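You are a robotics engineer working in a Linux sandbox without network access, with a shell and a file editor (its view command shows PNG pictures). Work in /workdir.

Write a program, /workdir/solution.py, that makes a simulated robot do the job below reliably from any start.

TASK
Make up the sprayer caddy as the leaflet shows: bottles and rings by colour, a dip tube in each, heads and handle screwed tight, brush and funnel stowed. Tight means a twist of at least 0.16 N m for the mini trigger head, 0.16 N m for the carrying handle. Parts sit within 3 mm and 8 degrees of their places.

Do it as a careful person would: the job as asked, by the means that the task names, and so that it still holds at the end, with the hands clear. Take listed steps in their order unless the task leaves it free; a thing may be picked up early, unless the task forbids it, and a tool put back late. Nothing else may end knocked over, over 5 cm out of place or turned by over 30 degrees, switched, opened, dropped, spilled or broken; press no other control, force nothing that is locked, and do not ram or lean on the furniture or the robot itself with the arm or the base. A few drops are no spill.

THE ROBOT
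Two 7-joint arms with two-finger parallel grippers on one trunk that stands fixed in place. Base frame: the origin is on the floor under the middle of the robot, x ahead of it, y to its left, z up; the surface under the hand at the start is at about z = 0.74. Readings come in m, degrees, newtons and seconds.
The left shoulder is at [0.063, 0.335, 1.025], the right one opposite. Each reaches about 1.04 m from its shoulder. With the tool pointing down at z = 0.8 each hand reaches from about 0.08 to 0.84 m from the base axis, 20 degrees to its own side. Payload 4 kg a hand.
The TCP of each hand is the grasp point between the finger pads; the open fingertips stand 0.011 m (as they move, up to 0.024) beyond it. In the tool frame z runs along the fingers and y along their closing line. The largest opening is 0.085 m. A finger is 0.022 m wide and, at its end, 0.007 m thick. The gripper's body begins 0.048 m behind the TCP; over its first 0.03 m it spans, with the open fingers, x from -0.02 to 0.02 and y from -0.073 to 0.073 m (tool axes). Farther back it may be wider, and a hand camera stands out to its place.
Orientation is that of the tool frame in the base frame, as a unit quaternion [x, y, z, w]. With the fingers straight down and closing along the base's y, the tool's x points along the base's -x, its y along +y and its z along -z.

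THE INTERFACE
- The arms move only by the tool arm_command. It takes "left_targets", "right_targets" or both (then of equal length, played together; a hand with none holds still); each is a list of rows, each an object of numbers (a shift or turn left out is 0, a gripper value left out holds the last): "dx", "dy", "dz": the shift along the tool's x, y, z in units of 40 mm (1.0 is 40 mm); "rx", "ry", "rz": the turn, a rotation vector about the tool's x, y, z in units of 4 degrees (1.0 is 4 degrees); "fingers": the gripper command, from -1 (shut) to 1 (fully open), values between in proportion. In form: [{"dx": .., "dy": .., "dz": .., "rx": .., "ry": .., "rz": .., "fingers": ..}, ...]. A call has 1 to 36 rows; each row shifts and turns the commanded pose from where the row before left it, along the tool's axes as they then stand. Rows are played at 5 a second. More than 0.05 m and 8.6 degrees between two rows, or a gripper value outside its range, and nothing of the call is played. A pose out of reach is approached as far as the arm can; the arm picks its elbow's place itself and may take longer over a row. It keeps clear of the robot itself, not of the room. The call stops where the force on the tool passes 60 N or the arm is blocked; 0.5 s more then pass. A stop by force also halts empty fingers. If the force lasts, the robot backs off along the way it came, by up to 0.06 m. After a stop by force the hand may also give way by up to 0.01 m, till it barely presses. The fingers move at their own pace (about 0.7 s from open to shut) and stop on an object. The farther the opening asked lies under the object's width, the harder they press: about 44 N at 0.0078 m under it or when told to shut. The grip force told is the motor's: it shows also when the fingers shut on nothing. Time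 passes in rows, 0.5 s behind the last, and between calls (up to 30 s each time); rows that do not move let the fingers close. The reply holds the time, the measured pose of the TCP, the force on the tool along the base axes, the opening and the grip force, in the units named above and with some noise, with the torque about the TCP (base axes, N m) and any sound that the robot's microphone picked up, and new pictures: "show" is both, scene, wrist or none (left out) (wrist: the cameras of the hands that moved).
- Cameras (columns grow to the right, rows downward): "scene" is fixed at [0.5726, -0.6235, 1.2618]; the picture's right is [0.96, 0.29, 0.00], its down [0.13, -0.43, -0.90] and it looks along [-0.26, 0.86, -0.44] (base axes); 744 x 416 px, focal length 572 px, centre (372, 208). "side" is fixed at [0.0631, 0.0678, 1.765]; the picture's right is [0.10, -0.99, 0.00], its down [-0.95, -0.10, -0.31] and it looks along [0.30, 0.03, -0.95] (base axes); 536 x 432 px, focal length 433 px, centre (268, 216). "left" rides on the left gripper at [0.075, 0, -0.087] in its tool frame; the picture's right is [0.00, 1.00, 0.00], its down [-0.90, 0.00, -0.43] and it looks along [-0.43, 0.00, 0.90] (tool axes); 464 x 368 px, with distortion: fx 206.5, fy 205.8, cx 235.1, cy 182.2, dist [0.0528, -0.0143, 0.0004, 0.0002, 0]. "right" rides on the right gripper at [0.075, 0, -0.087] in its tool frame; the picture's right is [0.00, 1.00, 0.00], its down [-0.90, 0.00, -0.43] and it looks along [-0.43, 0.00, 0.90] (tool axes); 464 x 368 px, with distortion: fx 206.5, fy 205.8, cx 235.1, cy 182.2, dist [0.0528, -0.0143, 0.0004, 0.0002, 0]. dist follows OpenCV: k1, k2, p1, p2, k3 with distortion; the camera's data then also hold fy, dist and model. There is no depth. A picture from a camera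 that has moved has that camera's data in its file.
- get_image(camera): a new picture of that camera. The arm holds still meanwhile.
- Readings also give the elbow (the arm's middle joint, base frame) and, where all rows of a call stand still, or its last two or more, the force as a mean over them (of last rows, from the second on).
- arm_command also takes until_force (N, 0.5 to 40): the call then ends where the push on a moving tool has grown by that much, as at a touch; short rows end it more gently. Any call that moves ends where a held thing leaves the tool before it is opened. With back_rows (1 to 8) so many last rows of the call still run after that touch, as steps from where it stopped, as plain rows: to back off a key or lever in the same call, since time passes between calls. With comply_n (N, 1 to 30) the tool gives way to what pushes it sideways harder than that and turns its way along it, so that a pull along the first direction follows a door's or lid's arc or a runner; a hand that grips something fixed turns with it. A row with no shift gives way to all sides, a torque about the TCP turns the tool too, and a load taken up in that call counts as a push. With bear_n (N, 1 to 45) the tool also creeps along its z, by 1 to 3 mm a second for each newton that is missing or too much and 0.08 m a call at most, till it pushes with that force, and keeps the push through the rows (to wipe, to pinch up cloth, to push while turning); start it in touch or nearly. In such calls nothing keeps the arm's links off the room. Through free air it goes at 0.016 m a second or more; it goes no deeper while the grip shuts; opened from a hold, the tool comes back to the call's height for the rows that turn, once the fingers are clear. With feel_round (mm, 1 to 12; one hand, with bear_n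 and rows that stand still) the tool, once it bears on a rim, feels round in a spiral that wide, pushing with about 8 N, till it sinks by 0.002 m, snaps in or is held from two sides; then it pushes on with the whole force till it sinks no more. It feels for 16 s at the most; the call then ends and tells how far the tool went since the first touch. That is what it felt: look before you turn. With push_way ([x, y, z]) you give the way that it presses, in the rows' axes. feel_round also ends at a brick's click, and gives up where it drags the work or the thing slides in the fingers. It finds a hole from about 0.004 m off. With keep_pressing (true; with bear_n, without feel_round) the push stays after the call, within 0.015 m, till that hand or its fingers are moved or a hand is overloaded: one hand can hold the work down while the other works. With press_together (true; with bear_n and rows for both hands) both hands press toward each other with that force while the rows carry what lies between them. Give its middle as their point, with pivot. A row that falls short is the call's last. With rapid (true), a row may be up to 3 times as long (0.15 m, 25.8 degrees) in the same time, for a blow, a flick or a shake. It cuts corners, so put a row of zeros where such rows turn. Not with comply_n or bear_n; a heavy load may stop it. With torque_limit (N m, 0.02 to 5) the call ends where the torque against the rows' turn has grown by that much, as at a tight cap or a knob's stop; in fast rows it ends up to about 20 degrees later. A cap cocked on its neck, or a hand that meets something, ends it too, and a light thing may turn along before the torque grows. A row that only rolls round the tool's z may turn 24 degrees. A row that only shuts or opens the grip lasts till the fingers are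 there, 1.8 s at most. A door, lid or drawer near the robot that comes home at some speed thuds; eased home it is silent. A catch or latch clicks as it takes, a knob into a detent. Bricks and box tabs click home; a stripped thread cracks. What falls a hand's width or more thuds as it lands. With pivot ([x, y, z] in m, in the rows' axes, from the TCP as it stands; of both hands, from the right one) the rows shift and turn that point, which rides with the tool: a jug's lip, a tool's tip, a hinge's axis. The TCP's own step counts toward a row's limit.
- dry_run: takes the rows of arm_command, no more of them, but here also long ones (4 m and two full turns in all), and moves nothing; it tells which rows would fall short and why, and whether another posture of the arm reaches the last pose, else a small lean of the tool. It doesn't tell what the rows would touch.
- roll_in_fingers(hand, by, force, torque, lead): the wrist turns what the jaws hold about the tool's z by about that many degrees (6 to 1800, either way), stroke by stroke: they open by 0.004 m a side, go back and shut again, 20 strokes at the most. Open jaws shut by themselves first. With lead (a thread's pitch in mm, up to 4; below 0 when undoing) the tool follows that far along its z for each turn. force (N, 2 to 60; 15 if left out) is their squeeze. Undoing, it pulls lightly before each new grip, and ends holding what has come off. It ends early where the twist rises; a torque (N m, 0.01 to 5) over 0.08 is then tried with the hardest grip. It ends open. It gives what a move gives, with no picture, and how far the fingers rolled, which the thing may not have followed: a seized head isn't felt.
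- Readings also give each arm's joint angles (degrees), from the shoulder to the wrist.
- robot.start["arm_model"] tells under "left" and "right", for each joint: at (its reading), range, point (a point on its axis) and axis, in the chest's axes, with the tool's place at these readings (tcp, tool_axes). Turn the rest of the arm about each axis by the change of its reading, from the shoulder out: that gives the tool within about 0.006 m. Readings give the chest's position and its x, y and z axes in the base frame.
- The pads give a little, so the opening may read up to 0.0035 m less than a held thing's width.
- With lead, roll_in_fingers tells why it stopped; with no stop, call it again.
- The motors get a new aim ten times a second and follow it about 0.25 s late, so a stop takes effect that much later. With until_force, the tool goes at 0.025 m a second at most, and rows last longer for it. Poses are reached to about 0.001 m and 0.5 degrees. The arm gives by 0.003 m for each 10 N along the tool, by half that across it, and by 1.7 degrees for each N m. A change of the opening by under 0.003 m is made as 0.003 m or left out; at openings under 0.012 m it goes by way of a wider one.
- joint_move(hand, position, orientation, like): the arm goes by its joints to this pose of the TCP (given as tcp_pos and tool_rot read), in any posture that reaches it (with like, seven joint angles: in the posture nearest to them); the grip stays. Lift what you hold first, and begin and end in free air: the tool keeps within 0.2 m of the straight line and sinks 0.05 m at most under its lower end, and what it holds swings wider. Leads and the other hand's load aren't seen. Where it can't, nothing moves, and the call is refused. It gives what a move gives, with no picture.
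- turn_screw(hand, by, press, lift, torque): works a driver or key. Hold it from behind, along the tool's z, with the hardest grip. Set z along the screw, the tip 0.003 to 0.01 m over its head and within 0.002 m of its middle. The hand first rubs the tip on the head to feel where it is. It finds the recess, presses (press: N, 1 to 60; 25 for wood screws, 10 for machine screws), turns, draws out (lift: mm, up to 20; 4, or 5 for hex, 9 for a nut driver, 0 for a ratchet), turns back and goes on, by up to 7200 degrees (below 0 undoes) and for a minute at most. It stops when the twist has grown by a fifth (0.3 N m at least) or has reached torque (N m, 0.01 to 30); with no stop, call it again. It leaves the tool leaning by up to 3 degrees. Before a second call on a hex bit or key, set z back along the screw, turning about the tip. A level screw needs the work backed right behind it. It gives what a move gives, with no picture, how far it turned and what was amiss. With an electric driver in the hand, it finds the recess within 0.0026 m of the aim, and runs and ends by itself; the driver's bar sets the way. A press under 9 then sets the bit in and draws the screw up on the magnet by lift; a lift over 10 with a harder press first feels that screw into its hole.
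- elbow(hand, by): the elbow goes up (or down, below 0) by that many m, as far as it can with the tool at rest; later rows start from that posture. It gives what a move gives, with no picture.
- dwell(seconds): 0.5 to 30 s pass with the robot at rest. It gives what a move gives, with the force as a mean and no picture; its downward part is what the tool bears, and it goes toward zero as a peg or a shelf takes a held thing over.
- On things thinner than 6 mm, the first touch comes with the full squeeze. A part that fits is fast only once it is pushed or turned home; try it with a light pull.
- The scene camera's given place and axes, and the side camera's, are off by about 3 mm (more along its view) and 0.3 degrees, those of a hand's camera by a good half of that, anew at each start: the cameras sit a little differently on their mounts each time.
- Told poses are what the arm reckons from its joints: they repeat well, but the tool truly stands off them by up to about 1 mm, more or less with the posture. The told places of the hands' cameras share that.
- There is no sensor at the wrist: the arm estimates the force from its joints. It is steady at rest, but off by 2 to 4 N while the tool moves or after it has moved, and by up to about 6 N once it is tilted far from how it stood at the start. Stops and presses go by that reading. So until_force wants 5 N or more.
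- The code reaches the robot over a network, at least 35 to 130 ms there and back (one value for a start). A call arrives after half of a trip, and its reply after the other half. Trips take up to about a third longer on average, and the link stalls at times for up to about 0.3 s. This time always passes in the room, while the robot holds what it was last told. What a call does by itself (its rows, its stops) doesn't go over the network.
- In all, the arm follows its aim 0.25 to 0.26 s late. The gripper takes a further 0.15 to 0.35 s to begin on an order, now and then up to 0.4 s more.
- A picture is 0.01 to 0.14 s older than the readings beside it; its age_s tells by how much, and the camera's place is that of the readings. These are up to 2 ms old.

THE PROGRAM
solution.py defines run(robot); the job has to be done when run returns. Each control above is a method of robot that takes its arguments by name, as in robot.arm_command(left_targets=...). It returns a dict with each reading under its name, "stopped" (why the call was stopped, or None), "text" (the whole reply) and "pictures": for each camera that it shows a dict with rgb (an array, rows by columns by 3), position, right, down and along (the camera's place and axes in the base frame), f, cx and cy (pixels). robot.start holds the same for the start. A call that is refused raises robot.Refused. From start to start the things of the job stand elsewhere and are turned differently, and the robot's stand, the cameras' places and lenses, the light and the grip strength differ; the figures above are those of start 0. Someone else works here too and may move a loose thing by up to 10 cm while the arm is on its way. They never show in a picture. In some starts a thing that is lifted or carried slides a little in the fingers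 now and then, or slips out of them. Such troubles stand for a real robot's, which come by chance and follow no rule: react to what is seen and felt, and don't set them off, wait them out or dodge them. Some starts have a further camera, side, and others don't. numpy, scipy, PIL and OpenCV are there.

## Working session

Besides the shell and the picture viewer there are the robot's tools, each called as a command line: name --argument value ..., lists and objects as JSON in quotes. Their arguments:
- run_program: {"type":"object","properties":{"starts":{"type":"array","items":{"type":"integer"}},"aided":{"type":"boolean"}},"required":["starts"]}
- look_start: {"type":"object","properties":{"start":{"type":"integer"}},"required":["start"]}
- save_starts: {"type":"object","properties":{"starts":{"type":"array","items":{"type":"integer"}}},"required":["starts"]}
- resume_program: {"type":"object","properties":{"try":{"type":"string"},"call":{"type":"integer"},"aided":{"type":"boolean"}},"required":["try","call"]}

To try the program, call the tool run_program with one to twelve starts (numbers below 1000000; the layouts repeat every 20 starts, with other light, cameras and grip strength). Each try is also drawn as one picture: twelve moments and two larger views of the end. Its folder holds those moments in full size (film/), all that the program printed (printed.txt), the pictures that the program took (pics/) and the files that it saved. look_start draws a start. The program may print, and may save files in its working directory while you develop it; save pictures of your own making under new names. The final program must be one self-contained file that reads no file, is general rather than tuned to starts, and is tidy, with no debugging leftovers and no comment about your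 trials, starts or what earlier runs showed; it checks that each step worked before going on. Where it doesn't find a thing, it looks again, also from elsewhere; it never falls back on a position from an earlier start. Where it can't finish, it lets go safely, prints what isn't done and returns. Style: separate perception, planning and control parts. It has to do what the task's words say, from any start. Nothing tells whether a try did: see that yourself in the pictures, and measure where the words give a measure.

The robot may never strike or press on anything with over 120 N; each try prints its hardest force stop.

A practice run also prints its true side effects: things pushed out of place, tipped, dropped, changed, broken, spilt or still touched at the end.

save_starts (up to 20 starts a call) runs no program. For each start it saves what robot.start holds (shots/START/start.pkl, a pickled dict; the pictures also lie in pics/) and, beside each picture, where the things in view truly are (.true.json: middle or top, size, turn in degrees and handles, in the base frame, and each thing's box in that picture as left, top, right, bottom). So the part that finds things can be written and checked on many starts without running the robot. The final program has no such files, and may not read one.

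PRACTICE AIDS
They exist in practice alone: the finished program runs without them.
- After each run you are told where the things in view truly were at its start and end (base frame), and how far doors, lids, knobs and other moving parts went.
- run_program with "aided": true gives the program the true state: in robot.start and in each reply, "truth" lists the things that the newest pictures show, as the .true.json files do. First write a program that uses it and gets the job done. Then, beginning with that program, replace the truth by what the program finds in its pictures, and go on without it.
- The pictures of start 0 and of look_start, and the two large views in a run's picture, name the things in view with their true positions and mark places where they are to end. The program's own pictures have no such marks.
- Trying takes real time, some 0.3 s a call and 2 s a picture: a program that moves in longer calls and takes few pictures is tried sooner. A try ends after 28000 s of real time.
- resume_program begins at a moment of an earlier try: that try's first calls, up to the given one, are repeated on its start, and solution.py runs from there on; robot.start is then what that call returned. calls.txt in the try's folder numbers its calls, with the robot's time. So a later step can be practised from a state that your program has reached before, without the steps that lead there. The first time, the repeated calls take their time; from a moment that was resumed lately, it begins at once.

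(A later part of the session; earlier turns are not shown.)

```bash
cd /workdir && cat src/f3_skills.py
```

```text
# ======================================================================================
# Control: taking, passing, fitting and tightening parts
# ======================================================================================

SQUEEZE = 0.008         # how far under a part's width the fingers are told to close
TOUCH = 7.0             # the push, in newtons, that counts as having arrived on something
HOLD_DOWN = 18.0        # the push that keeps the caddy from turning along with a tight thread
TIGHT = 0.35            # the twist, in N m, to which threads are tightened: what is asked, plus the readings' error
LAST_TURN = 65.0        # the last degrees of a thread, which are taken in small steps


class Moved(Exception):
    """Something is not where it was when the step was planned."""


def aligned(place, seat, turns):
    """The seat, spun about its axis as near to a part's present pose as the part's symmetry allows."""
    R = swing(place[:3, 2], seat[:3, 2]) @ place[:3, :3]
    if turns:
        R = turn(Z, wrap(heading(seat[:3, 0]) - heading(R[:, 0]), 360 / turns)) @ R
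    return pose(seat[:3, 3], R)


def tap_offsets(first_way, done, count):
    """Sideways shifts at which to try for a mouth: the aim itself, then on outward from where the last tries ended."""
    circles = ((0.8 * MM, 6), (1.55 * MM, 12), (2.3 * MM, 12))
    offsets = [radius * turn(Z, 360 * (k // 2) / n + 180 * (k % 2)) @ first_way for radius, n in circles for k in range(n)]
    first = done - done // count
    return [np.zeros(3)] + [offsets[(first + k) % len(offsets)] for k in range(count - 1)]


def is_tight(twists):
    """Whether the last twists, counted from that of free turning, show a tight thread in spite of their noise."""
    return sum(twists[-3:]) > 3 * TIGHT or sum(twists[-1:]) > TIGHT + 0.4


class Hands:
    """The skills. Each one checks its result and raises Trouble or Moved where it falls short."""

    def __init__(self, body, scene, pilot):
        self.body, self.scene, self.pilot = body, scene, pilot
        self.grasp = None       # with which the part is held
        self.hold = None
        self.doubts = 0         # how often that hold has given reason to take the part anew
        self.target = None      # the stop that a hand is working at
        self.misses = []        # the tool poses at which it has failed, for the planner to avoid

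    def planner(self, part, least_room=1.5 * MM):
        return Planner(self.body.arms, self.scene.things, self.scene.bench,
                       {hand: self.body.joints(hand) for hand in HANDS}, part, least_room, self.misses)

    def held(self, part):
        """The grasp as it is now, after what the pictures showed."""
        return Grasp(invert(part.pose), self.grasp.width, self.grasp.cost, self.grasp.final)

    def review(self, views, focus, reach=0.05):
        gone = self.scene.review(views, focus, reach) if views else []
        if gone:
            raise Moved(", ".join(thing.name for thing in gone))

    def close_on(self, hand, grasp):
        self.body.grip(hand, grasp.width - SQUEEZE)
        return self.body.holds(hand) and -5 * MM < self.body.opening(hand) - grasp.width < 3 * MM

    def measure(self, part, view, across=None):
        if self.scene.measure_load(part, view, self.hold).support <= Hold.LEAST_SUPPORT:
            self.doubts += 1
            raise Trouble(f"the {part.name} is not in the hand as it should be")
        if across and self.scene.register(across):
            self.scene.cross_check(part, view, across, self.hold)
        if part.kind in ("ring", "handle") and self.grasp.final and self.tipped(part):
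            self.doubts += 2
            raise Trouble(f"the {part.name} has tipped in the fingers")

    def tipped(self, part):
        return angle_between(self.grasp.tool[2, :3], part.pose[:3, 2]) > 8

    def grip_resting(self, part, stop, least_room):
        """Closes a hand on a resting part, and looks at it on the way; False if the fingers do not find it."""
        hand, spin, self.target = stop.hand, invert(part.pose) @ stop.place, stop

        def follow_part():
            planned, stop.place = stop.place, part.pose @ spin
            if (difference(part, planned, stop.place) > 0.02
                    or not self.planner(part, least_room - 1.2 * MM).complete(stop, stop.rise, [stop.way])):
                raise Moved(part.name)

        self.pilot.park(OTHER[hand])
        self.body.grip(hand, stop.opening)
        views = self.pilot.overlook(hand, stop.backed_off, stop.tool[:3, 3])
        self.review(views, part.centre)
        for _ in range(3):
            follow_part()
            self.pilot.travel(hand, stop.backed_off)
            views = views[:1] + [self.pilot.look(hand)]
            self.review(views, part.centre)
            if difference(part, stop.place, part.pose) < 4 * MM:
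                break
        follow_part()
        if abs(self.body.opening(hand) - stop.opening) > 2 * MM:
            self.body.grip(hand, stop.opening)
        self.pilot.creep(hand, stop.backed_off)
        self.body.move(hand, stop.tool, step=0.005, until_force=TOUCH)
        if gap(self.body.tool(hand), stop.tool) > 2.5 * MM or not self.close_on(hand, stop.grasp):
            self.let_go(hand, stop.opening)
            return False
        self.grasp = stop.grasp
        return True

    def take(self, part, stop, least_room):
        hand = stop.hand
        if not self.grip_resting(part, stop, least_room):
            raise Trouble(f"the {hand} hand did not get hold of the {part.name}")
        part.pose, part.hand = invert(self.body.tool(hand)) @ stop.place, hand
        part.pose[1, 3] = invert(stop.grasp.tool)[1, 3]
        self.hold, self.doubts = Hold(part.pose, SURE if stop.place[2, 2] > 0.9999 else UNSURE), 0
        self.pilot.creep(hand, stop.lifted, stop.clear)
        self.measure(part, self.pilot.look(hand))

    def let_go(self, hand, opening, distance=BACK_OFF):
        self.body.grip(hand, opening)
        self.pilot.creep(hand, advanced(self.body.tool(hand), -distance))

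    def hand_over(self, part, meeting):
        giver, taker, grasp = part.hand, meeting.taker, meeting.grasp
        self.doubts += 1
        self.misses.append(invert(self.grasp.tool) @ grasp.tool)        # until it has worked
        self.pilot.park(taker)
        self.pilot.travel(giver, meeting.place @ invert(part.pose))
        own = self.pilot.look(giver)
        self.scene.measure_load(part, own, self.hold)
        self.body.grip(taker, grasp.width + 0.014)
        tool = meeting.place @ grasp.tool
        afar = self.pilot.look_from(taker, [tool @ pose([-aside, 0, -back]) for aside in (0.06, 0.03, 0) for back in (0.07, 0.09)])
        views = [afar] if afar else []
        self.pilot.travel(taker, advanced(tool, -BACK_OFF))
        sighting = self.scene.measure_offered(part, views + [self.pilot.look(taker)], own)
        self.pilot.check_load(giver)
        if not sighting.credible:
            raise Trouble(f"the {taker} hand does not see the {part.name} where it is held out")
        place = self.body.tool(giver) @ sighting.thing.pose
        tool = place @ grasp.tool
        self.pilot.creep(taker, advanced(tool, -BACK_OFF))
        self.pilot.creep(taker, tool)
        if not self.close_on(taker, grasp):
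            self.let_go(taker, grasp.width + 0.014)
            raise Trouble(f"the {taker} hand did not get hold of the {part.name}")
        self.misses.pop()
        part.pose, part.hand = invert(grasp.tool), taker
        opening, self.grasp, self.hold, self.doubts = self.grasp.width + 0.014, grasp, Hold(part.pose, UNSURE), 0
        self.let_go(giver, opening, BACK_OFF + 0.02)
        self.pilot.park(giver)
        self.measure(part, self.pilot.look(taker))

    def set_down(self, part, stop):
        hand, self.target = stop.hand, stop
        self.pilot.park(OTHER[hand])
        self.review(self.pilot.overlook(hand, stop.clear, stop.place[:3, 3]), stop.place[:3, 3])
        self.pilot.travel(hand, stop.clear)
        self.scene.measure_load(part, self.pilot.look(hand), self.hold)
        tool = stop.place @ invert(part.pose)
        self.pilot.creep(hand, shifted(tool, 8 * MM * Z))
        self.body.move(hand, shifted(tool, -5 * MM * Z), step=1.2 * MM, until_force=TOUCH)
        self.pilot.check_load(hand)
        part.pose, part.hand = stop.place, None
        self.let_go(hand, stop.opening)

    def put_away(self, part):
        """Leaves a held part on the table in a steady pose; failing that as it hangs, and failing that on what is under it."""
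        self.doubts += 1
        hand, planner = part.hand, self.planner(part, 0.0)
        if self.doubts < 6:
            stop = cheapest(stop for stops in planner.set_downs([(hand, self.held(part))]) for stop in stops.values())
            if stop:
                return self.set_down(part, stop)
        tool = self.body.tool(hand)
        tool = shifted(tool, (TABLE - self.pilot.posture(hand).lowest(tool)) * Z)
        if self.doubts < 8:
            self.pilot.park(OTHER[hand])
            tools = [shifted(tool, (spot - carry(tool, part.centre)) * [1, 1, 0] + 0.03 * Z) for spot in planner.free_spots(10)]
            if not self.pilot.reach_any(hand, tools):
                self.pilot.rise(hand)
                raise Trouble(f"no place to leave the {part.name}")
        drop = self.body.tool(hand)[2, 3] - tool[2, 3] + 0.01
        self.body.move(hand, shifted(self.body.tool(hand), -drop * Z), step=3 * MM, until_force=TOUCH)
        self.release(part)
        return self.let_go(hand, min(WIDEST, self.body.opening(hand) + 0.02))

    def release(self, part):
        """Notes that a part has left the hand for a place that is still to be found."""
        part.pose, part.hand = self.body.tool(part.hand) @ part.pose, None
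        self.scene.lose(part)

    def line_up(self, part, slot, stop):
        """Brings the part to just over its slot's mouth; returns the tool pose at which it will be in."""
        hand, mouth = stop.hand, self.scene.seat(slot)[:3, 3] + slot.fit.depth * Z
        self.pilot.park(OTHER[hand])
        views = self.pilot.overlook(hand, stop.clear, mouth)
        self.review(views, self.scene.one("caddy").centre, 0)

        def aim():
            seat = shifted(self.scene.aim(slot, views), slot.fit.slide * Z)
            stop.place = aligned(stop.place, seat, slot.turns)
            stop.grasp = self.held(part)

        aim()
        self.pilot.travel(hand, stop.clear)
        self.pilot.creep(hand, shifted(stop.lifted, 2 * MM * Z))
        for _ in range(3):
            views.append(self.pilot.look(hand))
            before = stop.tool
            self.review(views, self.scene.one("caddy").centre, 0)
            showing = [view for view in views if self.scene.shows_end(part, view)]
            self.measure(part, (showing or views)[-1], self.body.look("scene"))
            aim()
            if gap(before, stop.tool) < 2.5 * MM and turn_between(before, stop.tool) < 2:
                break
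            self.pilot.creep(hand, stop.lifted)

    def press_in(self, part, slot, stop):
        """Lowers the part into its slot, tapping round the mouth where it does not go in at once; False if it never does."""
        hand, fit = stop.hand, slot.fit
        height = fit.depth - fit.slide + 3 * MM
        beyond = 0 if fit.slide else -8 * MM if fit.thread else -3 * MM
        for offset in tap_offsets(unit(stop.tool[:3, 0] * [1, 1, 0]), self.hold.taps, fit.taps):
            levels = [height]
            while levels[-1] > beyond:
                slow = levels[-1] > height - 8 * MM or levels[-1] < 9 * MM
                levels.append(max(beyond, levels[-1] - (1.3 * MM if slow else 4 * MM)))
            poses = [shifted(stop.tool, offset + level * Z) for level in levels]
            self.body.move(hand, poses[0], until_force=GUARD)
            if gap(self.body.tool(hand), poses[0]) > 5 * MM or turn_between(self.body.tool(hand), poses[0]) > 3:
                return False
            self.body.play(hand, poses, until_force=TOUCH)
            self.pilot.check_load(hand)
            height = self.body.tool(hand)[2, 3] - stop.tool[2, 3]
            if height < fit.slack:
                return height > -6 * MM
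            self.hold.taps += 1
            height += 2 * MM
            self.body.move(hand, shifted(self.body.tool(hand), 2 * MM * Z))
        return slot.kind == "head" and self.has_caught(slot, hand)

    def has_caught(self, slot, hand):
        """Tries a head that may only stand on the rim with a short pull. If the bottle comes along, both are set back."""
        low = self.body.tool(hand)
        self.pilot.creep(hand, shifted(low, 0.02 * Z))
        caught = self.scene.has_risen(slot, self.pilot.look(hand), 0.02)
        if caught:
            self.body.move(hand, shifted(low, -5 * MM * Z), step=1.3 * MM, until_force=TOUCH)
        return caught

    def start_thread(self, slot, hand, axis_point):
        """Gives a head its first turn. It is safe to let go of if that draws it down, or if it stands a pull."""
        self.body.play(hand, [], still=8, bear_n=HOLD_DOWN)
        height = self.body.tool(hand)[2, 3]
        self.wind(slot, hand, axis_point, self.free_turn(hand, axis_point, -1, 250), 7.5, bear_n=12, torque_limit=0.35)
        sunk = height - self.body.tool(hand)[2, 3]
        self.body.relax(hand)
        return sunk > 1.3 * MM or self.has_caught(slot, hand)

    def sits_square(self, part, stop):
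        """Whether a part that has met its slot's rim has kept its pose in the fingers."""
        self.scene.measure_load(part, self.pilot.look(stop.hand), self.hold)
        self.doubts += self.tipped(part)
        return not self.tipped(part)

    def fit(self, part, slot, stop):
        hand, taps, self.target = stop.hand, self.hold.taps, stop
        slot.wound, slot.tried = 0.0, True
        self.line_up(part, slot, stop)
        is_in = self.press_in(part, slot, stop)
        axis_point = carry(self.body.tool(hand), part.pose[:3, 3])
        if is_in and slot.kind == "head":
            is_in = self.start_thread(slot, hand, axis_point)
        elif is_in and slot.kind == "ring" and self.hold.taps > taps:
            is_in = self.sits_square(part, stop)
        if not is_in:
            self.doubts += 1
            lifted = pose(stop.lifted[:3, 3], self.body.aims[hand][:3, :3])
            self.pilot.creep(hand, lifted, shifted(lifted, stop.way))
            raise Trouble(f"the {slot.name} does not go in")
        self.scene.put_in(slot, part, self.body.tool(hand) @ part.pose)
        self.finish(slot, stop, axis_point)

    def finish(self, slot, stop, axis_point):
        """Tightens the part if it has a thread, lets go of it and finds out whether it sits as it should."""
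        hand = stop.hand
        try:
            if slot.fit.thread:
                self.tighten(slot, hand, axis_point)
            elif slot.fit.hardly_shows:
                self.feel_for(slot, stop)
            slot.done = True
        finally:
            self.body.relax(hand)
            self.let_go(hand, stop.opening)
        views = [self.pilot.look(hand)]
        if slot.fit.thread:
            self.scene.follow_caddy(slot, views, axis_point)
        self.review(views, self.scene.one("caddy").centre, 0)
        if not slot.fit.hardly_shows and not self.scene.inspect(slot, views):
            self.make_sure_of(slot)

    def feel_for(self, slot, stop):
        """Opens the fingers and closes them again: a part that is in its slot is still between them."""
        self.body.relax(stop.hand)
        self.body.grip(stop.hand, stop.opening)
        if not self.close_on(stop.hand, stop.grasp):
            self.scene.vacate(slot, for_sure=True)
            raise Trouble(f"the {slot.name} is not in its place")

    def make_sure_of(self, slot):
        """Looks at the slot's part from several sides, and gives it up for lost if it is not where it belongs.

        A part that has run down the whole of its thread and has got tight there is sure to be in its place.
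        """
        views = self.pilot.scan_round(slot.part.centre, max(0.95, slot.part.centre[2] + 0.12))
        self.review(views, self.scene.one("caddy").centre, 0)
        is_home = slot.done and slot.fit.thread and slot.to_go < LAST_TURN
        if not self.scene.inspect(slot, views) and not is_home:
            self.scene.vacate(slot)
            raise Trouble(f"the {slot.name} does not sit as it should")

    def go_on(self, slot):
        """Sees to a part that is in its slot unfinished: one that has dropped in, or has been left loose on its thread."""
        if not slot.fit.hardly_shows:
            self.make_sure_of(slot)
        if slot.fit.thread or slot.fit.hardly_shows:
            self.take_up_again(slot)
        slot.done = True

    def take_up_again(self, slot):
        part = slot.part
        planner = self.planner(part)
        nodes, rise = [node for node in planner.nodes if node[1].final], slot.fit.depth + slot.fit.thread + HOVER
        stop = cheapest(planner.stops(nodes, [part.pose], rise).values())
        if not stop:
            raise Trouble(f"no way to get hold of the {slot.name}")
        if not self.grip_resting(part, stop, 1.5 * MM):
            if slot.fit.hardly_shows:
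                self.scene.vacate(slot, for_sure=True)
            raise Trouble(f"the {stop.hand} hand did not get hold of the {slot.name}")
        self.finish(slot, stop, stop.place[:3, 3])

    def free_turn(self, hand, axis_point, way, most):
        """How far the hand can turn about an upright axis: anticlockwise from above (way 1) or clockwise (way -1)."""
        arm, space, tool = self.body.arms[hand], self.pilot.space(hand), self.body.tool(hand)
        q, free = self.body.joints(hand), 0
        while free < most:
            postures = arm.follow(q, [turned(tool, Z, way * (free + more), axis_point) for more in (5, 10)])
            if (postures is None or arm.margin(postures[-1]) < min(0, arm.margin(q))
                    or space.elbow_room(postures[-1:])[0] < min(0.012, space.elbow_room(q[None])[0])):
                break
            q, free = postures[-1], free + 10
        return min(free, most)

    def wind(self, slot, hand, axis_point, degrees, step, **options):
        """Turns the hand clockwise along the slot's thread."""
        aim, before = self.body.aims[hand], heading(self.body.tool(hand)[:3, 0])
        angles = np.linspace(0, degrees, 1 + int(np.ceil(degrees / step)))[1:]
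        poses = [shifted(turned(aim, Z, -angle, axis_point), -slot.fit.thread * angle / slot.fit.winding * Z) for angle in angles]
        self.body.play(hand, poses, still=2, **options)
        angle = (before - heading(self.body.tool(hand)[:3, 0]) + 10) % 360 - 10
        slot.wound += angle
        slot.spin -= angle

    def regrip(self, hand, axis_point):
        """Opens wide, stands upright, goes back by half a turn if there is room for that, and grips again."""
        tool = self.body.tool(hand)
        tool = pose([*axis_point[:2], tool[2, 3]], swing(tool[:3, 2], -Z) @ tool[:3, :3])
        self.body.relax(hand)
        self.body.grip(hand, WIDEST)
        self.body.move(hand, tool)
        if self.free_turn(hand, axis_point, 1, 180) == 180:
            if not self.body.play(hand, [turned(tool, Z, angle, axis_point) for angle in np.linspace(0, 180, 25)[1:]]):
                raise Trouble(f"the {hand} hand met something while it turned back")
        elif self.free_turn(hand, axis_point, -1, 40) < 40:
            raise Trouble(f"the {hand} hand has no room to turn")
        if not self.close_on(hand, self.grasp):
            raise Trouble(f"the {hand} hand lost its grip")

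    def tighten(self, slot, hand, axis_point):
        """Screws the slot's part down until the twist stays well over that of its free turning.

        It runs down in long strokes. The last of the way goes in small steps, while the hand holds the caddy down.
        A twist that comes before the thread's end counts only if it also pries the fingers open.
        """
        self.body.rest(hand)
        idle, twists, width, wary_until = [0.0, self.body.twist(hand)], [], self.body.opening(hand), 0.0
        pried_open = False
        while not (is_tight(twists) and (pried_open or slot.to_go < LAST_TURN)):
            free = self.free_turn(hand, axis_point, -1, 250)
            if slot.to_go < -800:
                raise Trouble(f"the {slot.name} does not get tight")
            if free < 20:
                self.regrip(hand, axis_point)
                twists, width = [], self.body.opening(hand)
            elif slot.to_go > LAST_TURN and slot.wound >= wary_until:
                stroke = min(free, slot.to_go - LAST_TURN + 5, 250 if slot.wound else 40)
                self.wind(slot, hand, axis_point, stroke, 7.5, bear_n=12, torque_limit=0.35)
                if self.body.readings["stopped"]:
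                    wary_until = slot.wound + 60
                else:
                    idle, twists, width = idle + [self.body.twist(hand)], [], self.body.opening(hand)
            else:
                if self.body.push(hand) < HOLD_DOWN - 7:
                    self.body.play(hand, [], still=4, bear_n=HOLD_DOWN)
                near = sum(twists[-1:]) > TIGHT / 2 or -50 < wrap(slot.to_go) < 15
                self.wind(slot, hand, axis_point, 4 if near else 10, 4, bear_n=HOLD_DOWN)
                pried_open = self.body.opening(hand) > width + 0.15 * MM
                twists.append(self.body.twist(hand) - np.median(idle[-5:]) + 0.1 * pried_open)
```

```bash
cd /workdir && cat dev/exp3.py && cat src/g_job.py
```

```text
import random
RESUME=None; MAXT=8; NOSIDE=False
POCKET=random.choice(['green','red']); HARD={k:random.random()<.5 for k in('ring','tube')}
ONLY=lambda x: x.kind in('bottle','ring','tube','head') and x.pocket==POCKET
def tru(self,slot,hand,axis,tag):
    b=self.body; r=b.robot.get_image(camera=hand); out={}
    for t in D['truth']:
        k=t['name'].split()[-1]
        if k=='caddy' or np.linalg.norm(np.array(t['centre'][:2])-axis[:2])<.025: out[k]=(t['centre'],t.get('yaw'),t.get('tilt'),t.get('foot_top_z'))
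    log('TRU',repr((tag,slot.pocket,round(slot.wound,1),b.twist(hand),b.opening(hand),b.push(hand),round(heading(b.tool(hand)[:3,0]),1),round(b.tool(hand)[2,3],4),out)))
_press=Hands.press_in
def _p(self,part,slot,stop):
    r=_press(self,part,slot,stop)
    if r and HARD.get(slot.kind): self.body.play(stop.hand,[],still=8,bear_n=22); log('HARD',slot.kind)
    return r
Hands.press_in=_p
def stroke(self,slot,hand,axis,deg,**opt):
    b=self.body; aim,before=b.aims[hand],heading(b.tool(hand)[:3,0])
    angles=np.linspace(0,deg,1+int(np.ceil(abs(deg)/8)))[1:]
    b.play(hand,[shifted(turned(aim,Z,-a,axis),-slot.fit.thread*a/720*Z) for a in angles],still=2,**opt)
    a=deg+wrap(before-heading(b.tool(hand)[:3,0])-deg); slot.wound+=a; slot.spin-=a
def swap(self,hand,axis,way):
    b=self.body; tool=b.tool(hand); tool=pose([*axis[:2],tool[2,3]],swing(tool[:3,2],-Z)@tool[:3,:3])
    if self.free_turn(hand,axis,way,170)<170: raise Trouble('no room to swap')
    b.relax(hand); b.grip(hand,WIDEST); b.move(hand,tool)
    b.play(hand,[turned(tool,Z,way*a,axis) for a in np.linspace(0,180,13)[1:]],rapid=True)
    if not self.close_on(hand,self.grasp): raise Trouble('lost')
def go(self,slot,hand,axis,target):
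    while abs(d:=target-slot.wound)>3:
        way=-1 if d>0 else 1; free=self.free_turn(hand,axis,way,250)
        if free<min(abs(d),20): swap(self,hand,axis,-way)
        else: stroke(self,slot,hand,axis,np.sign(d)*min(free,abs(d)),bear_n=10)
def classify(self,slot,hand,axis,tag):
    b=self.body; go(self,slot,hand,axis,650)
    while self.free_turn(hand,axis,-1,110)<110:
        if self.free_turn(hand,axis,1,170)<170: stroke(self,slot,hand,axis,min(30,self.free_turn(hand,axis,-1,110)),bear_n=10)
        swap(self,hand,axis,1)
    go(self,slot,hand,axis,690); base=[b.twist(hand)]
    b.play(hand,[],still=4,bear_n=18); base.append(b.twist(hand)); stroke(self,slot,hand,axis,8,bear_n=18); base=np.mean(base+[b.twist(hand)]); out=[]
    while slot.wound<780 and sum(t for a,t in out[-2:])<.6 and sum(t for a,t in out[-1:])<.5:
        stroke(self,slot,hand,axis,6,bear_n=18); out.append((slot.wound,b.twist(hand)-base))
    log('CLASS',tag,' '.join(f'{a:.0f}:{t*100:.0f}' for a,t in out)); SHORT0.append(f'{tag}:{slot.wound:.0f}'); tru(self,slot,hand,axis,'end')
    stroke(self,slot,hand,axis,-40,bear_n=18)
SHORT0=[]
def unscrew(self,slot,hand,axis):
    b=self.body
    for _ in range(30):
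        free=self.free_turn(hand,axis,1,250)
        if free>=slot.wound+30: break
        s=min(free,slot.wound-50)
        if s>=10: stroke(self,slot,hand,axis,-s,bear_n=8)
        else: swap(self,hand,axis,-1)
    b.relax(hand); z0=b.tool(hand)[2,3]+slot.wound/120*MM
    stroke(self,slot,hand,axis,-slot.wound-30)
    t=b.aims[hand]; b.move(hand,shifted(t,(z0+3.5*MM-t[2,3])*Z)); stroke(self,slot,hand,axis,30); tru(self,slot,hand,axis,'off')
    return z0
def down(self,hand,z,**opt):
    b=self.body; t=b.aims[hand]; b.move(hand,shifted(t,(z-t[2,3])*Z),**opt)
def _probe(self,slot,hand,axis):
    b=self.body; classify(self,slot,hand,axis,'first')
    for tag in('same','gentle','side','yaw','part'):
        if tag=='part': go(self,slot,hand,axis,90)
        else:
            z0=unscrew(self,slot,hand,axis)
            if tag=='yaw': stroke(self,slot,hand,axis,45)
            if tag=='side': b.move(hand,shifted(b.aims[hand],2.5*MM*X))
            if tag=='gentle': down(self,hand,z0-.8*MM,step=.4*MM)
            else: down(self,hand,z0-8*MM,step=1.3*MM,until_force=TOUCH); b.play(hand,[],still=6,bear_n=18)
            slot.wound=0.0; tru(self,slot,hand,axis,'on '+tag+f' {z0:.4f}')
            if tag=='side': b.move(hand,shifted(b.aims[hand],-2*MM*X))
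            stroke(self,slot,hand,axis,max(30,self.free_turn(hand,axis,-1,120)),**({} if tag=='gentle' else dict(bear_n=12)))
        classify(self,slot,hand,axis,tag)
    builtins.print(POCKET,HARD,*SHORT0); raise Abort()
Hands.tighten=_probe
# ======================================================================================
# The job
# ======================================================================================

class Job:
    """Fills the caddy's slots in the leaflet's order."""

    PATIENCE = 8        # failures after which a slot is given up

    def __init__(self, robot):
        self.body = Body(robot)
        self.scene = Scene(Bench(self.nearest_wall()))
        self.pilot = Pilot(self.body, self.scene)
        self.hands = Hands(self.body, self.scene, self.pilot)
        self.slot = None        # the one that is being worked on
        self.sought = []        # lost things that have been looked for

    def nearest_wall(self):
        """The wall on the left can be no nearer than the left arm stands at the start."""
        hand = carry(self.body.tool("left"), whole_hand(WIDEST).corners)[:, 1].max()
        arm = self.body.arms["left"].balls(self.body.joints("left"))[0][:, 1].max() + Arm.GIRTH
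        return max(hand, arm, self.body.arms["left"].shoulder[1] + 0.12) + 5 * MM

    def wanted(self, kind, colour):
        """How many things of a kind and colour the job needs but has not found."""
        needed = sum((slot.kind, slot.colour) == (kind, colour) and not slot.part for slot in self.scene.slots)
        return (needed if kind in FITS else 1) - len(self.scene.loose(kind, colour))

    def find_all(self, views, kind, colour=None, **where):
        """Searches the views for what is wanted of a kind; if they fall short, returns the best false trail."""
        while self.wanted(kind, colour) > 0:
            sighting = self.scene.find(views, kind, colour, **where)
            if not sighting.credible:
                return sighting
        return None

    def survey(self):
        scene = self.scene
        fixed = [self.body.view(camera, picture) for camera, picture in self.body.robot.start["pictures"].items()
                 if camera not in HANDS]
        views = self.pilot.scan_table()
        for hand in HANDS:
            own = [view for view in views if view.hand == hand]
            error = self.body.calibrate(hand, sorted(own, key=lambda view: view.pose[2, 2])[:2])
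            for view in own:
                view.pose = view.pose @ error
        scene.bench = Bench(find_wall(views) or scene.bench.wall, find_edge(views))
        scene.things = scene.others(scene.one("unseen"))
        self.find_all(views, "caddy")
        self.find_all(views + fixed, "leaflet", area=np.array([[0.65, -0.15], [1.0, 0.45]]))
        for kind in ("rack", "board"):
            self.find_all(views, kind)
        for kind, colour in itertools.product(("bottle", "ring"), POCKETS):
            self.find_all(views + fixed * (kind == "bottle"), kind, colour)
        for kind in ("handle", "tube", "brush"):
            self.find_all(views, kind)
        board = scene.one("board")
        views = [view for view in views if view.hand == "right"]
        if board:
            along = board.pose[:3, 0] * np.sign(board.pose[0, 0])
            stations = (0.12, PITCHED), (0.06, FACING), (-0.06, FACING), (-0.17, FACING)
            views += self.pilot.scan("right", [(*(board.centre + offset * along)[:2], 0.9, lean) for offset, lean in stations])
        self.find_all(views, "funnel")
        if board:
            self.find_all(views, "head", area=np.clip(board.centre[:2] + [[-0.28, -0.14], [0.28, 0.14]], *scene.area()))

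    def hunt(self, kind, colour):
        """Looks for what is missing: round where it was last, all over the table, and closely at what looked most like it."""
        scene = self.scene

        def look_round(point, reach, fallen):
            views, area = self.pilot.scan_round(point), scene.area(point, reach)
            if self.find_all(views, kind, colour, area=area) and fallen:
                self.find_all(views, kind, colour, area=scene.area(point, 0.1), fallen=True)

        for old in [thing for thing in scene.last_seen if (thing.kind, thing.colour) == (kind, colour)]:
            if self.wanted(kind, colour) > 0:
                look_round(old.centre, 0.16, kind in FITS)
        if self.wanted(kind, colour) > 0:
            views = self.pilot.scan_table()
            trails = [self.find_all(views, kind, colour, area=area) for area in [scene.area(), *scene.tiles()]]
            trails = sorted((trail for trail in trails if trail and trail.in_sight), key=lambda trail: -trail.quality)
            for place in distinct(trails[0].thing, [trail.thing.pose for trail in trails], 0.1, 2) if trails else ():
                if self.wanted(kind, colour) > 0:
                    look_round(carry(place, trails[0].thing.shape.centre), 0.08, kind in FITS)
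        if self.wanted(kind, colour) <= 0:
            scene.last_seen = [thing for thing in scene.last_seen if (thing.kind, thing.colour) != (kind, colour)]

    def catch_up(self):
        """Looks for what has gone from its place, so that the hands can keep clear of it."""
        while news := [thing for thing in self.scene.last_seen if thing not in self.sought]:
            self.sought += [thing for thing in news if thing.name == news[0].name]
            self.hunt(news[0].kind, news[0].colour)
        if not self.scene.one("caddy"):
            self.hunt("caddy", None)
        if not self.scene.one("caddy"):
            raise Trouble("the caddy is nowhere to be seen")

    def choose(self, slots):
        """The slot, part and plan to go on with, and the least room that the plan leaves."""
        for least_room, detours in ((1.5 * MM, False), (1.5 * MM, True), (0.3 * MM, True), (-1 * MM, True)):
            best = Plan(), None, None
            for slot in slots if slots[0].colour else slots[:1]:
                for part in self.scene.loose(slot.kind, slot.colour):
                    plan = self.hands.planner(part, least_room).plan(slot, self.scene.seat(slot), detours=detours)
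                    best = min(best, (plan, slot, part), key=lambda option: option[0].cost)
                    if best[0].cost < (2.3 if part.pose[2, 2] < 0.9 else 0.8):
                        return *best, least_room
            if best[0].start:
                return *best, least_room
        for part in self.scene.loose(slots[0].kind, slots[0].colour):       # it may have been mistaken: look for it anew
            self.scene.lose(part)
        raise Trouble(f"no way to take and fit the {slots[0].name}")

    def carry_on(self, slot, part):
        """Takes a held part one step nearer to its slot. One that is held badly is put down, to be taken anew."""
        for least_room in (1.5 * MM, 0.0) if self.hands.doubts < 2 else ():
            step = self.hands.planner(part, least_room).plan(slot, self.scene.seat(slot), self.hands.held(part)).step
            if isinstance(step, Meeting):
                return self.hands.hand_over(part, step)
            if step:
                return self.hands.fit(part, slot, step) if step.in_slot else self.hands.set_down(part, step)
        slot.failures += 0.5
        return self.hands.put_away(part)

    def advance(self, slots):
        """One step towards filling one of the slots, which are all of a kind."""
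        part = self.scene.load("left") or self.scene.load("right")
        if not part:
            slots = sorted(slots, key=lambda slot: (not slot.part, slot.failures))
            self.slot = slots[0]
        self.catch_up()
        if part:
            return self.carry_on(self.slot, part)
        if self.slot.part:
            return self.hands.go_on(self.slot)
        if not self.scene.loose(self.slot.kind, self.slot.colour):
            self.hunt(self.slot.kind, self.slot.colour)
            self.slot.failures += 2 * (not self.scene.loose(self.slot.kind, self.slot.colour))
        plan, self.slot, part, least_room = self.choose(slots)
        return self.hands.take(part, plan.start, least_room)

    def recover(self):
        """Sorts out what the hands hold after a step that failed, and looks whether things still stand as they did."""
        target, self.hands.target = self.hands.target, None
        for hand in HANDS:
            self.body.rest(hand)
            if self.scene.load(hand) and not self.body.holds(hand):
                self.hands.release(self.scene.load(hand))
                target = None
            elif self.body.holds(hand) and not self.scene.load(hand):
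                self.hands.let_go(hand, min(WIDEST, self.body.opening(hand) + 0.014))
        if target:
            self.hands.misses.append(target.tool)
            self.hands.doubts += 0.5
            if not self.scene.load(target.hand):
                self.scene.review(self.pilot.scan_round(target.tool[:3, 3]), target.tool[:3, 3], 0.1)

    def attempt(self, step, *arguments):
        """Runs a step and returns how much of a failure it was, from 0 to 1."""
        try:
            step(*arguments)
            return 0.0
        except Moved as moved:
            print(f"Not where it was: {moved}.")
            return 0.5
        except Exception as trouble:
            print(f"Trouble: {trouble}.")
            if step != self.recover:
                self.attempt(self.recover)
            return 1.0

    def open_slots(self, kind):
        """The slots of a kind that are still worth a try and have all that goes under them."""
        slots = self.scene.slots
        return [slot for k, slot in enumerate(slots) if slot.kind == kind and not slot.done and slot.failures < self.PATIENCE
                and all(other.done for other in slots[:k] if slot.pocket and other.pocket == slot.pocket)]

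    def empty_hands(self):
        for hand, _ in itertools.product(HANDS, range(10)):
            if self.scene.load(hand):
                self.attempt(self.hands.put_away, self.scene.load(hand))

    def run(self):
        if self.attempt(self.survey):
            self.attempt(self.survey)
        for kind in FITS:
            while slots := self.open_slots(kind):
                failure = self.attempt(self.advance, slots)
                for slot in [self.slot] if self.slot in slots else slots:
                    slot.failures += failure
                if self.slot.failures >= self.PATIENCE:
                    self.empty_hands()
        for hand in HANDS:
            self.attempt(self.pilot.park, hand)
        undone = [slot.name for slot in self.scene.slots if not slot.done]
        print("Not done: " + ", ".join(undone) + "." if undone else "The caddy is made up.")


def run(robot):
    cv2.setNumThreads(1)
    Job(robot).run()
```

```bash
cd /workdir && for d in runs/036_*; do echo "== $d"; grep -h "CLASS" $d/log.txt | cut -c1-170; done; grep -il "crack" runs/03*/log.txt runs/03*/printed.txt | head
```

```text
== runs/036_start41
333s c196 u40 CLASS first 704:-5 710:-7 716:-9 722:-4 728:-2 734:10 739:10 745:16 751:5 758:14 763:10 769:17 775:12 781:20
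452s c253 u41 CLASS same 703:19 709:20 715:30 721:36
592s c326 u43 CLASS gentle 704:1 710:3 715:3 721:3 727:12 733:2 739:14 745:30 751:29 757:31
736s c401 u44 CLASS side 704:12 710:12 716:6 722:2 728:15 734:24 739:29 745:26 751:47
882s c475 u45 CLASS yaw 704:3 710:-6 716:-0 722:-3 728:5 734:14 740:23 745:27 751:40
989s c526 u46 CLASS part 704:3 710:7 716:3 722:9 727:17 733:31 739:34
== runs/036_start42
377s c216 u42 CLASS first 704:-8 710:-12 716:-1 722:8 728:-11 734:-3 739:16 745:21 751:34 757:41
523s c288 u44 CLASS same 704:5 710:-3 716:9 722:12 728:9 734:8 739:23 745:41
668s c359 u45 CLASS gentle 704:19 710:19 716:20 722:17 728:25 734:31 739:9 745:37 751:49
810s c429 u46 CLASS side 704:17 710:13 716:44 722:36
955s c498 u47 CLASS yaw 704:9 710:29 715:25 721:70
1059s c545 u49 CLASS part 704:13 710:0 715:38 721:45
== runs/036_start43
389s c226 u43 CLASS first 704:1 710:8 715:27 721:32 727:40
505s c281 u44 CLASS same 704:12 710:24 715:48
648s c354 u45 CLASS gentle 704:7 710:-13 716:-10 722:-3 728:-12 733:-10 740:24 746:23 751:32 757:34
771s c416 u46 CLASS side 704:-8 710:3 716:4 722:-0 728:19 733:14 739:31 745:43
892s c473 u47 CLASS yaw 704:-7 710:33 715:33
1002s c526 u48 CLASS part 704:7 710:13 716:35 722:23 728:27 733:14 739:19 745:21 751:40
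== runs/036_start44
360s c205 u42 CLASS first 704:7 710:20 715:41
484s c265 u43 CLASS same 704:4 710:7 716:5 722:14 728:8 734:15 739:16 746:27 751:49
610s c327 u44 CLASS gentle 704:-4 710:3 716:2 722:11 728:2 734:8 740:19 746:38 752:42
742s c394 u45 CLASS side 704:-11 710:-18 716:-12 722:-19 728:-19 734:-11 740:-8 745:-5 751:5 757:15 763:25 769:44
875s c456 u46 CLASS yaw 704:2 710:-7 716:39 721:50
980s c503 u47 CLASS part 704:-3 710:10 715:31 721:46
== runs/036_start45
367s c221 u41 CLASS first 704:-3 710:2 716:3 722:6 728:0 734:10 740:25 745:33 751:47
482s c276 u42 CLASS same 704:0 710:20 716:22 721:62
594s c328 u43 CLASS gentle 704:32 710:23 715:47
718s c391 u44 CLASS side 704:-18 710:-16 716:-2 722:9 728:-3 734:14 739:20 745:33 751:15 757:50
838s c449 u45 CLASS yaw 704:4 710:22 716:47
927s c490 u46 CLASS part 704:6 710:-5 716:-1 722:2 728:10 734:18 740:10 745:33 751:45
== runs/036_start46
368s c212 u45 CLASS first 704:-4 710:-7 716:1 722:-6 728:8 734:26 740:22 745:19 751:25 757:54
486s c268 u47 CLASS same 704:7 709:16 715:25 721:55
608s c328 u48 CLASS gentle 704:-13 710:-5 716:-10 722:-1 728:2 733:0 739:9 745:20 751:24 757:30 763:52
734s c391 u49 CLASS side 704:-3 710:-6 716:-4 722:10 728:-2 734:3 740:14 745:26 751:31 757:32
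862s c454 u50 CLASS yaw 704:-1 710:2 716:8 722:5 728:-2 734:4 740:17 745:10 751:40 757:27
972s c507 u51 CLASS part 704:0 710:-2 716:0 722:-3 728:2 734:16 739:18 745:30 751:30
== runs/036_start47
362s c212 u39 CLASS first 704:-8 710:-12 716:3 722:0 728:8 734:9 740:9 746:14 751:38 757:47
481s c269 u40 CLASS same 704:11 710:15 715:35 721:50
604s c329 u41 CLASS gentle 704:1 710:-1 716:4 722:6 728:11 734:27 739:30 745:32
729s c392 u42 CLASS side 704:9 710:7 716:7 722:22 728:7 733:29 739:31 745:40
856s c455 u43 CLASS yaw 704:-9 710:-6 716:6 722:6 728:-4 733:4 740:12 745:22 751:36 757:46
947s c498 u44 CLASS part 704:-7 710:8 716:3 722:-3 728:-2 734:5 740:21 745:19 751:38 757:45
== runs/036_start49
393s c235 u45 CLASS first 703:9 709:12 715:22 721:18 727:42 732:33
510s c290 u46 CLASS same 704:13 710:10 715:47 721:36
655s c363 u47 CLASS gentle 704:-0 709:-1 716:4 721:23 727:21 733:14 739:20 745:39 751:48
777s c421 u48 CLASS side 704:5 710:7 715:21 721:38 727:30
898s c478 u49 CLASS yaw 704:-2 709:10 715:23 721:30 727:49
1007s c529 u50 CLASS part 704:0 710:10 716:12 722:10 728:18 733:33 739:30
== runs/036_start50
425s c264 u44 CLASS first 704:3 710:4 716:35 721:48
541s c320 u45 CLASS same 704:8 710:11 716:33 721:44
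677s c386 u46 CLASS gentle 704:7 710:5 715:35 721:45
797s c444 u47 CLASS side 704:14 710:18 715:44
943s c517 u48 CLASS yaw 704:7 710:5 716:14 722:-9 728:7 734:18 740:27 746:30 751:46
1036s c559 u49 CLASS part 704:-6 710:1 716:-1 722:1 728:19 734:25 739:28 745:31 751:38
== runs/036_start51
364s c218 u38 CLASS first 704:-4 710:-12 716:-13 722:-1 728:2 733:1 740:11 745:29 752:7 757:32 763:27 769:46
492s c282 u39 CLASS same 704:-9 710:-3 716:8 722:5 728:11 733:16 739:15 745:29 751:19 757:28 763:29 768:61
614s c341 u40 CLASS gentle 704:-9 710:0 716:9 721:17 728:16 733:12 739:39 745:37
735s c400 u41 CLASS side 704:5 710:13 715:8 721:26 727:29 733:45
872s c468 u42 CLASS yaw 704:28 710:20 716:34 721:54
981s c520 u43 CLASS part 704:8 710:13 716:12 722:-4 728:6 734:19 740:10 745:19 751:43
== runs/036_start57
361s c214 u37 CLASS first 704:-0 709:17 715:37 721:36
479s c270 u38 CLASS same 704:3 710:7 716:36 722:24
602s c330 u39 CLASS gentle 704:4 709:13 716:8 722:4 727:8 733:23 739:29 745:32
730s c395 u40 CLASS side 704:-9 710:-9 716:-1 722:-4 727:5 734:22 739:33 745:20 751:25 757:25 763:43
854s c453 u41 CLASS yaw 704:-4 710:9 715:29 721:60
963s c504 u42 CLASS part 704:11 710:5 716:10 721:-0 728:9 734:16 739:29 745:33
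== runs/036_start59
329s c192 u38 CLASS first 704:-5 710:8 715:27 721:23 727:34 733:49
452s c251 u39 CLASS same 704:-4 710:8 716:10 722:19 728:16 733:26 739:42
572s c311 u40 CLASS gentle 704:5 710:-1 716:10 722:21 728:23 734:26 740:32 745:34
693s c371 u41 CLASS side 704:-1 710:10 716:12 721:27 727:37
812s c427 u42 CLASS yaw 704:9 710:15 715:34 721:43
894s c463 u42 CLASS part 704:18 710:22 715:44
```

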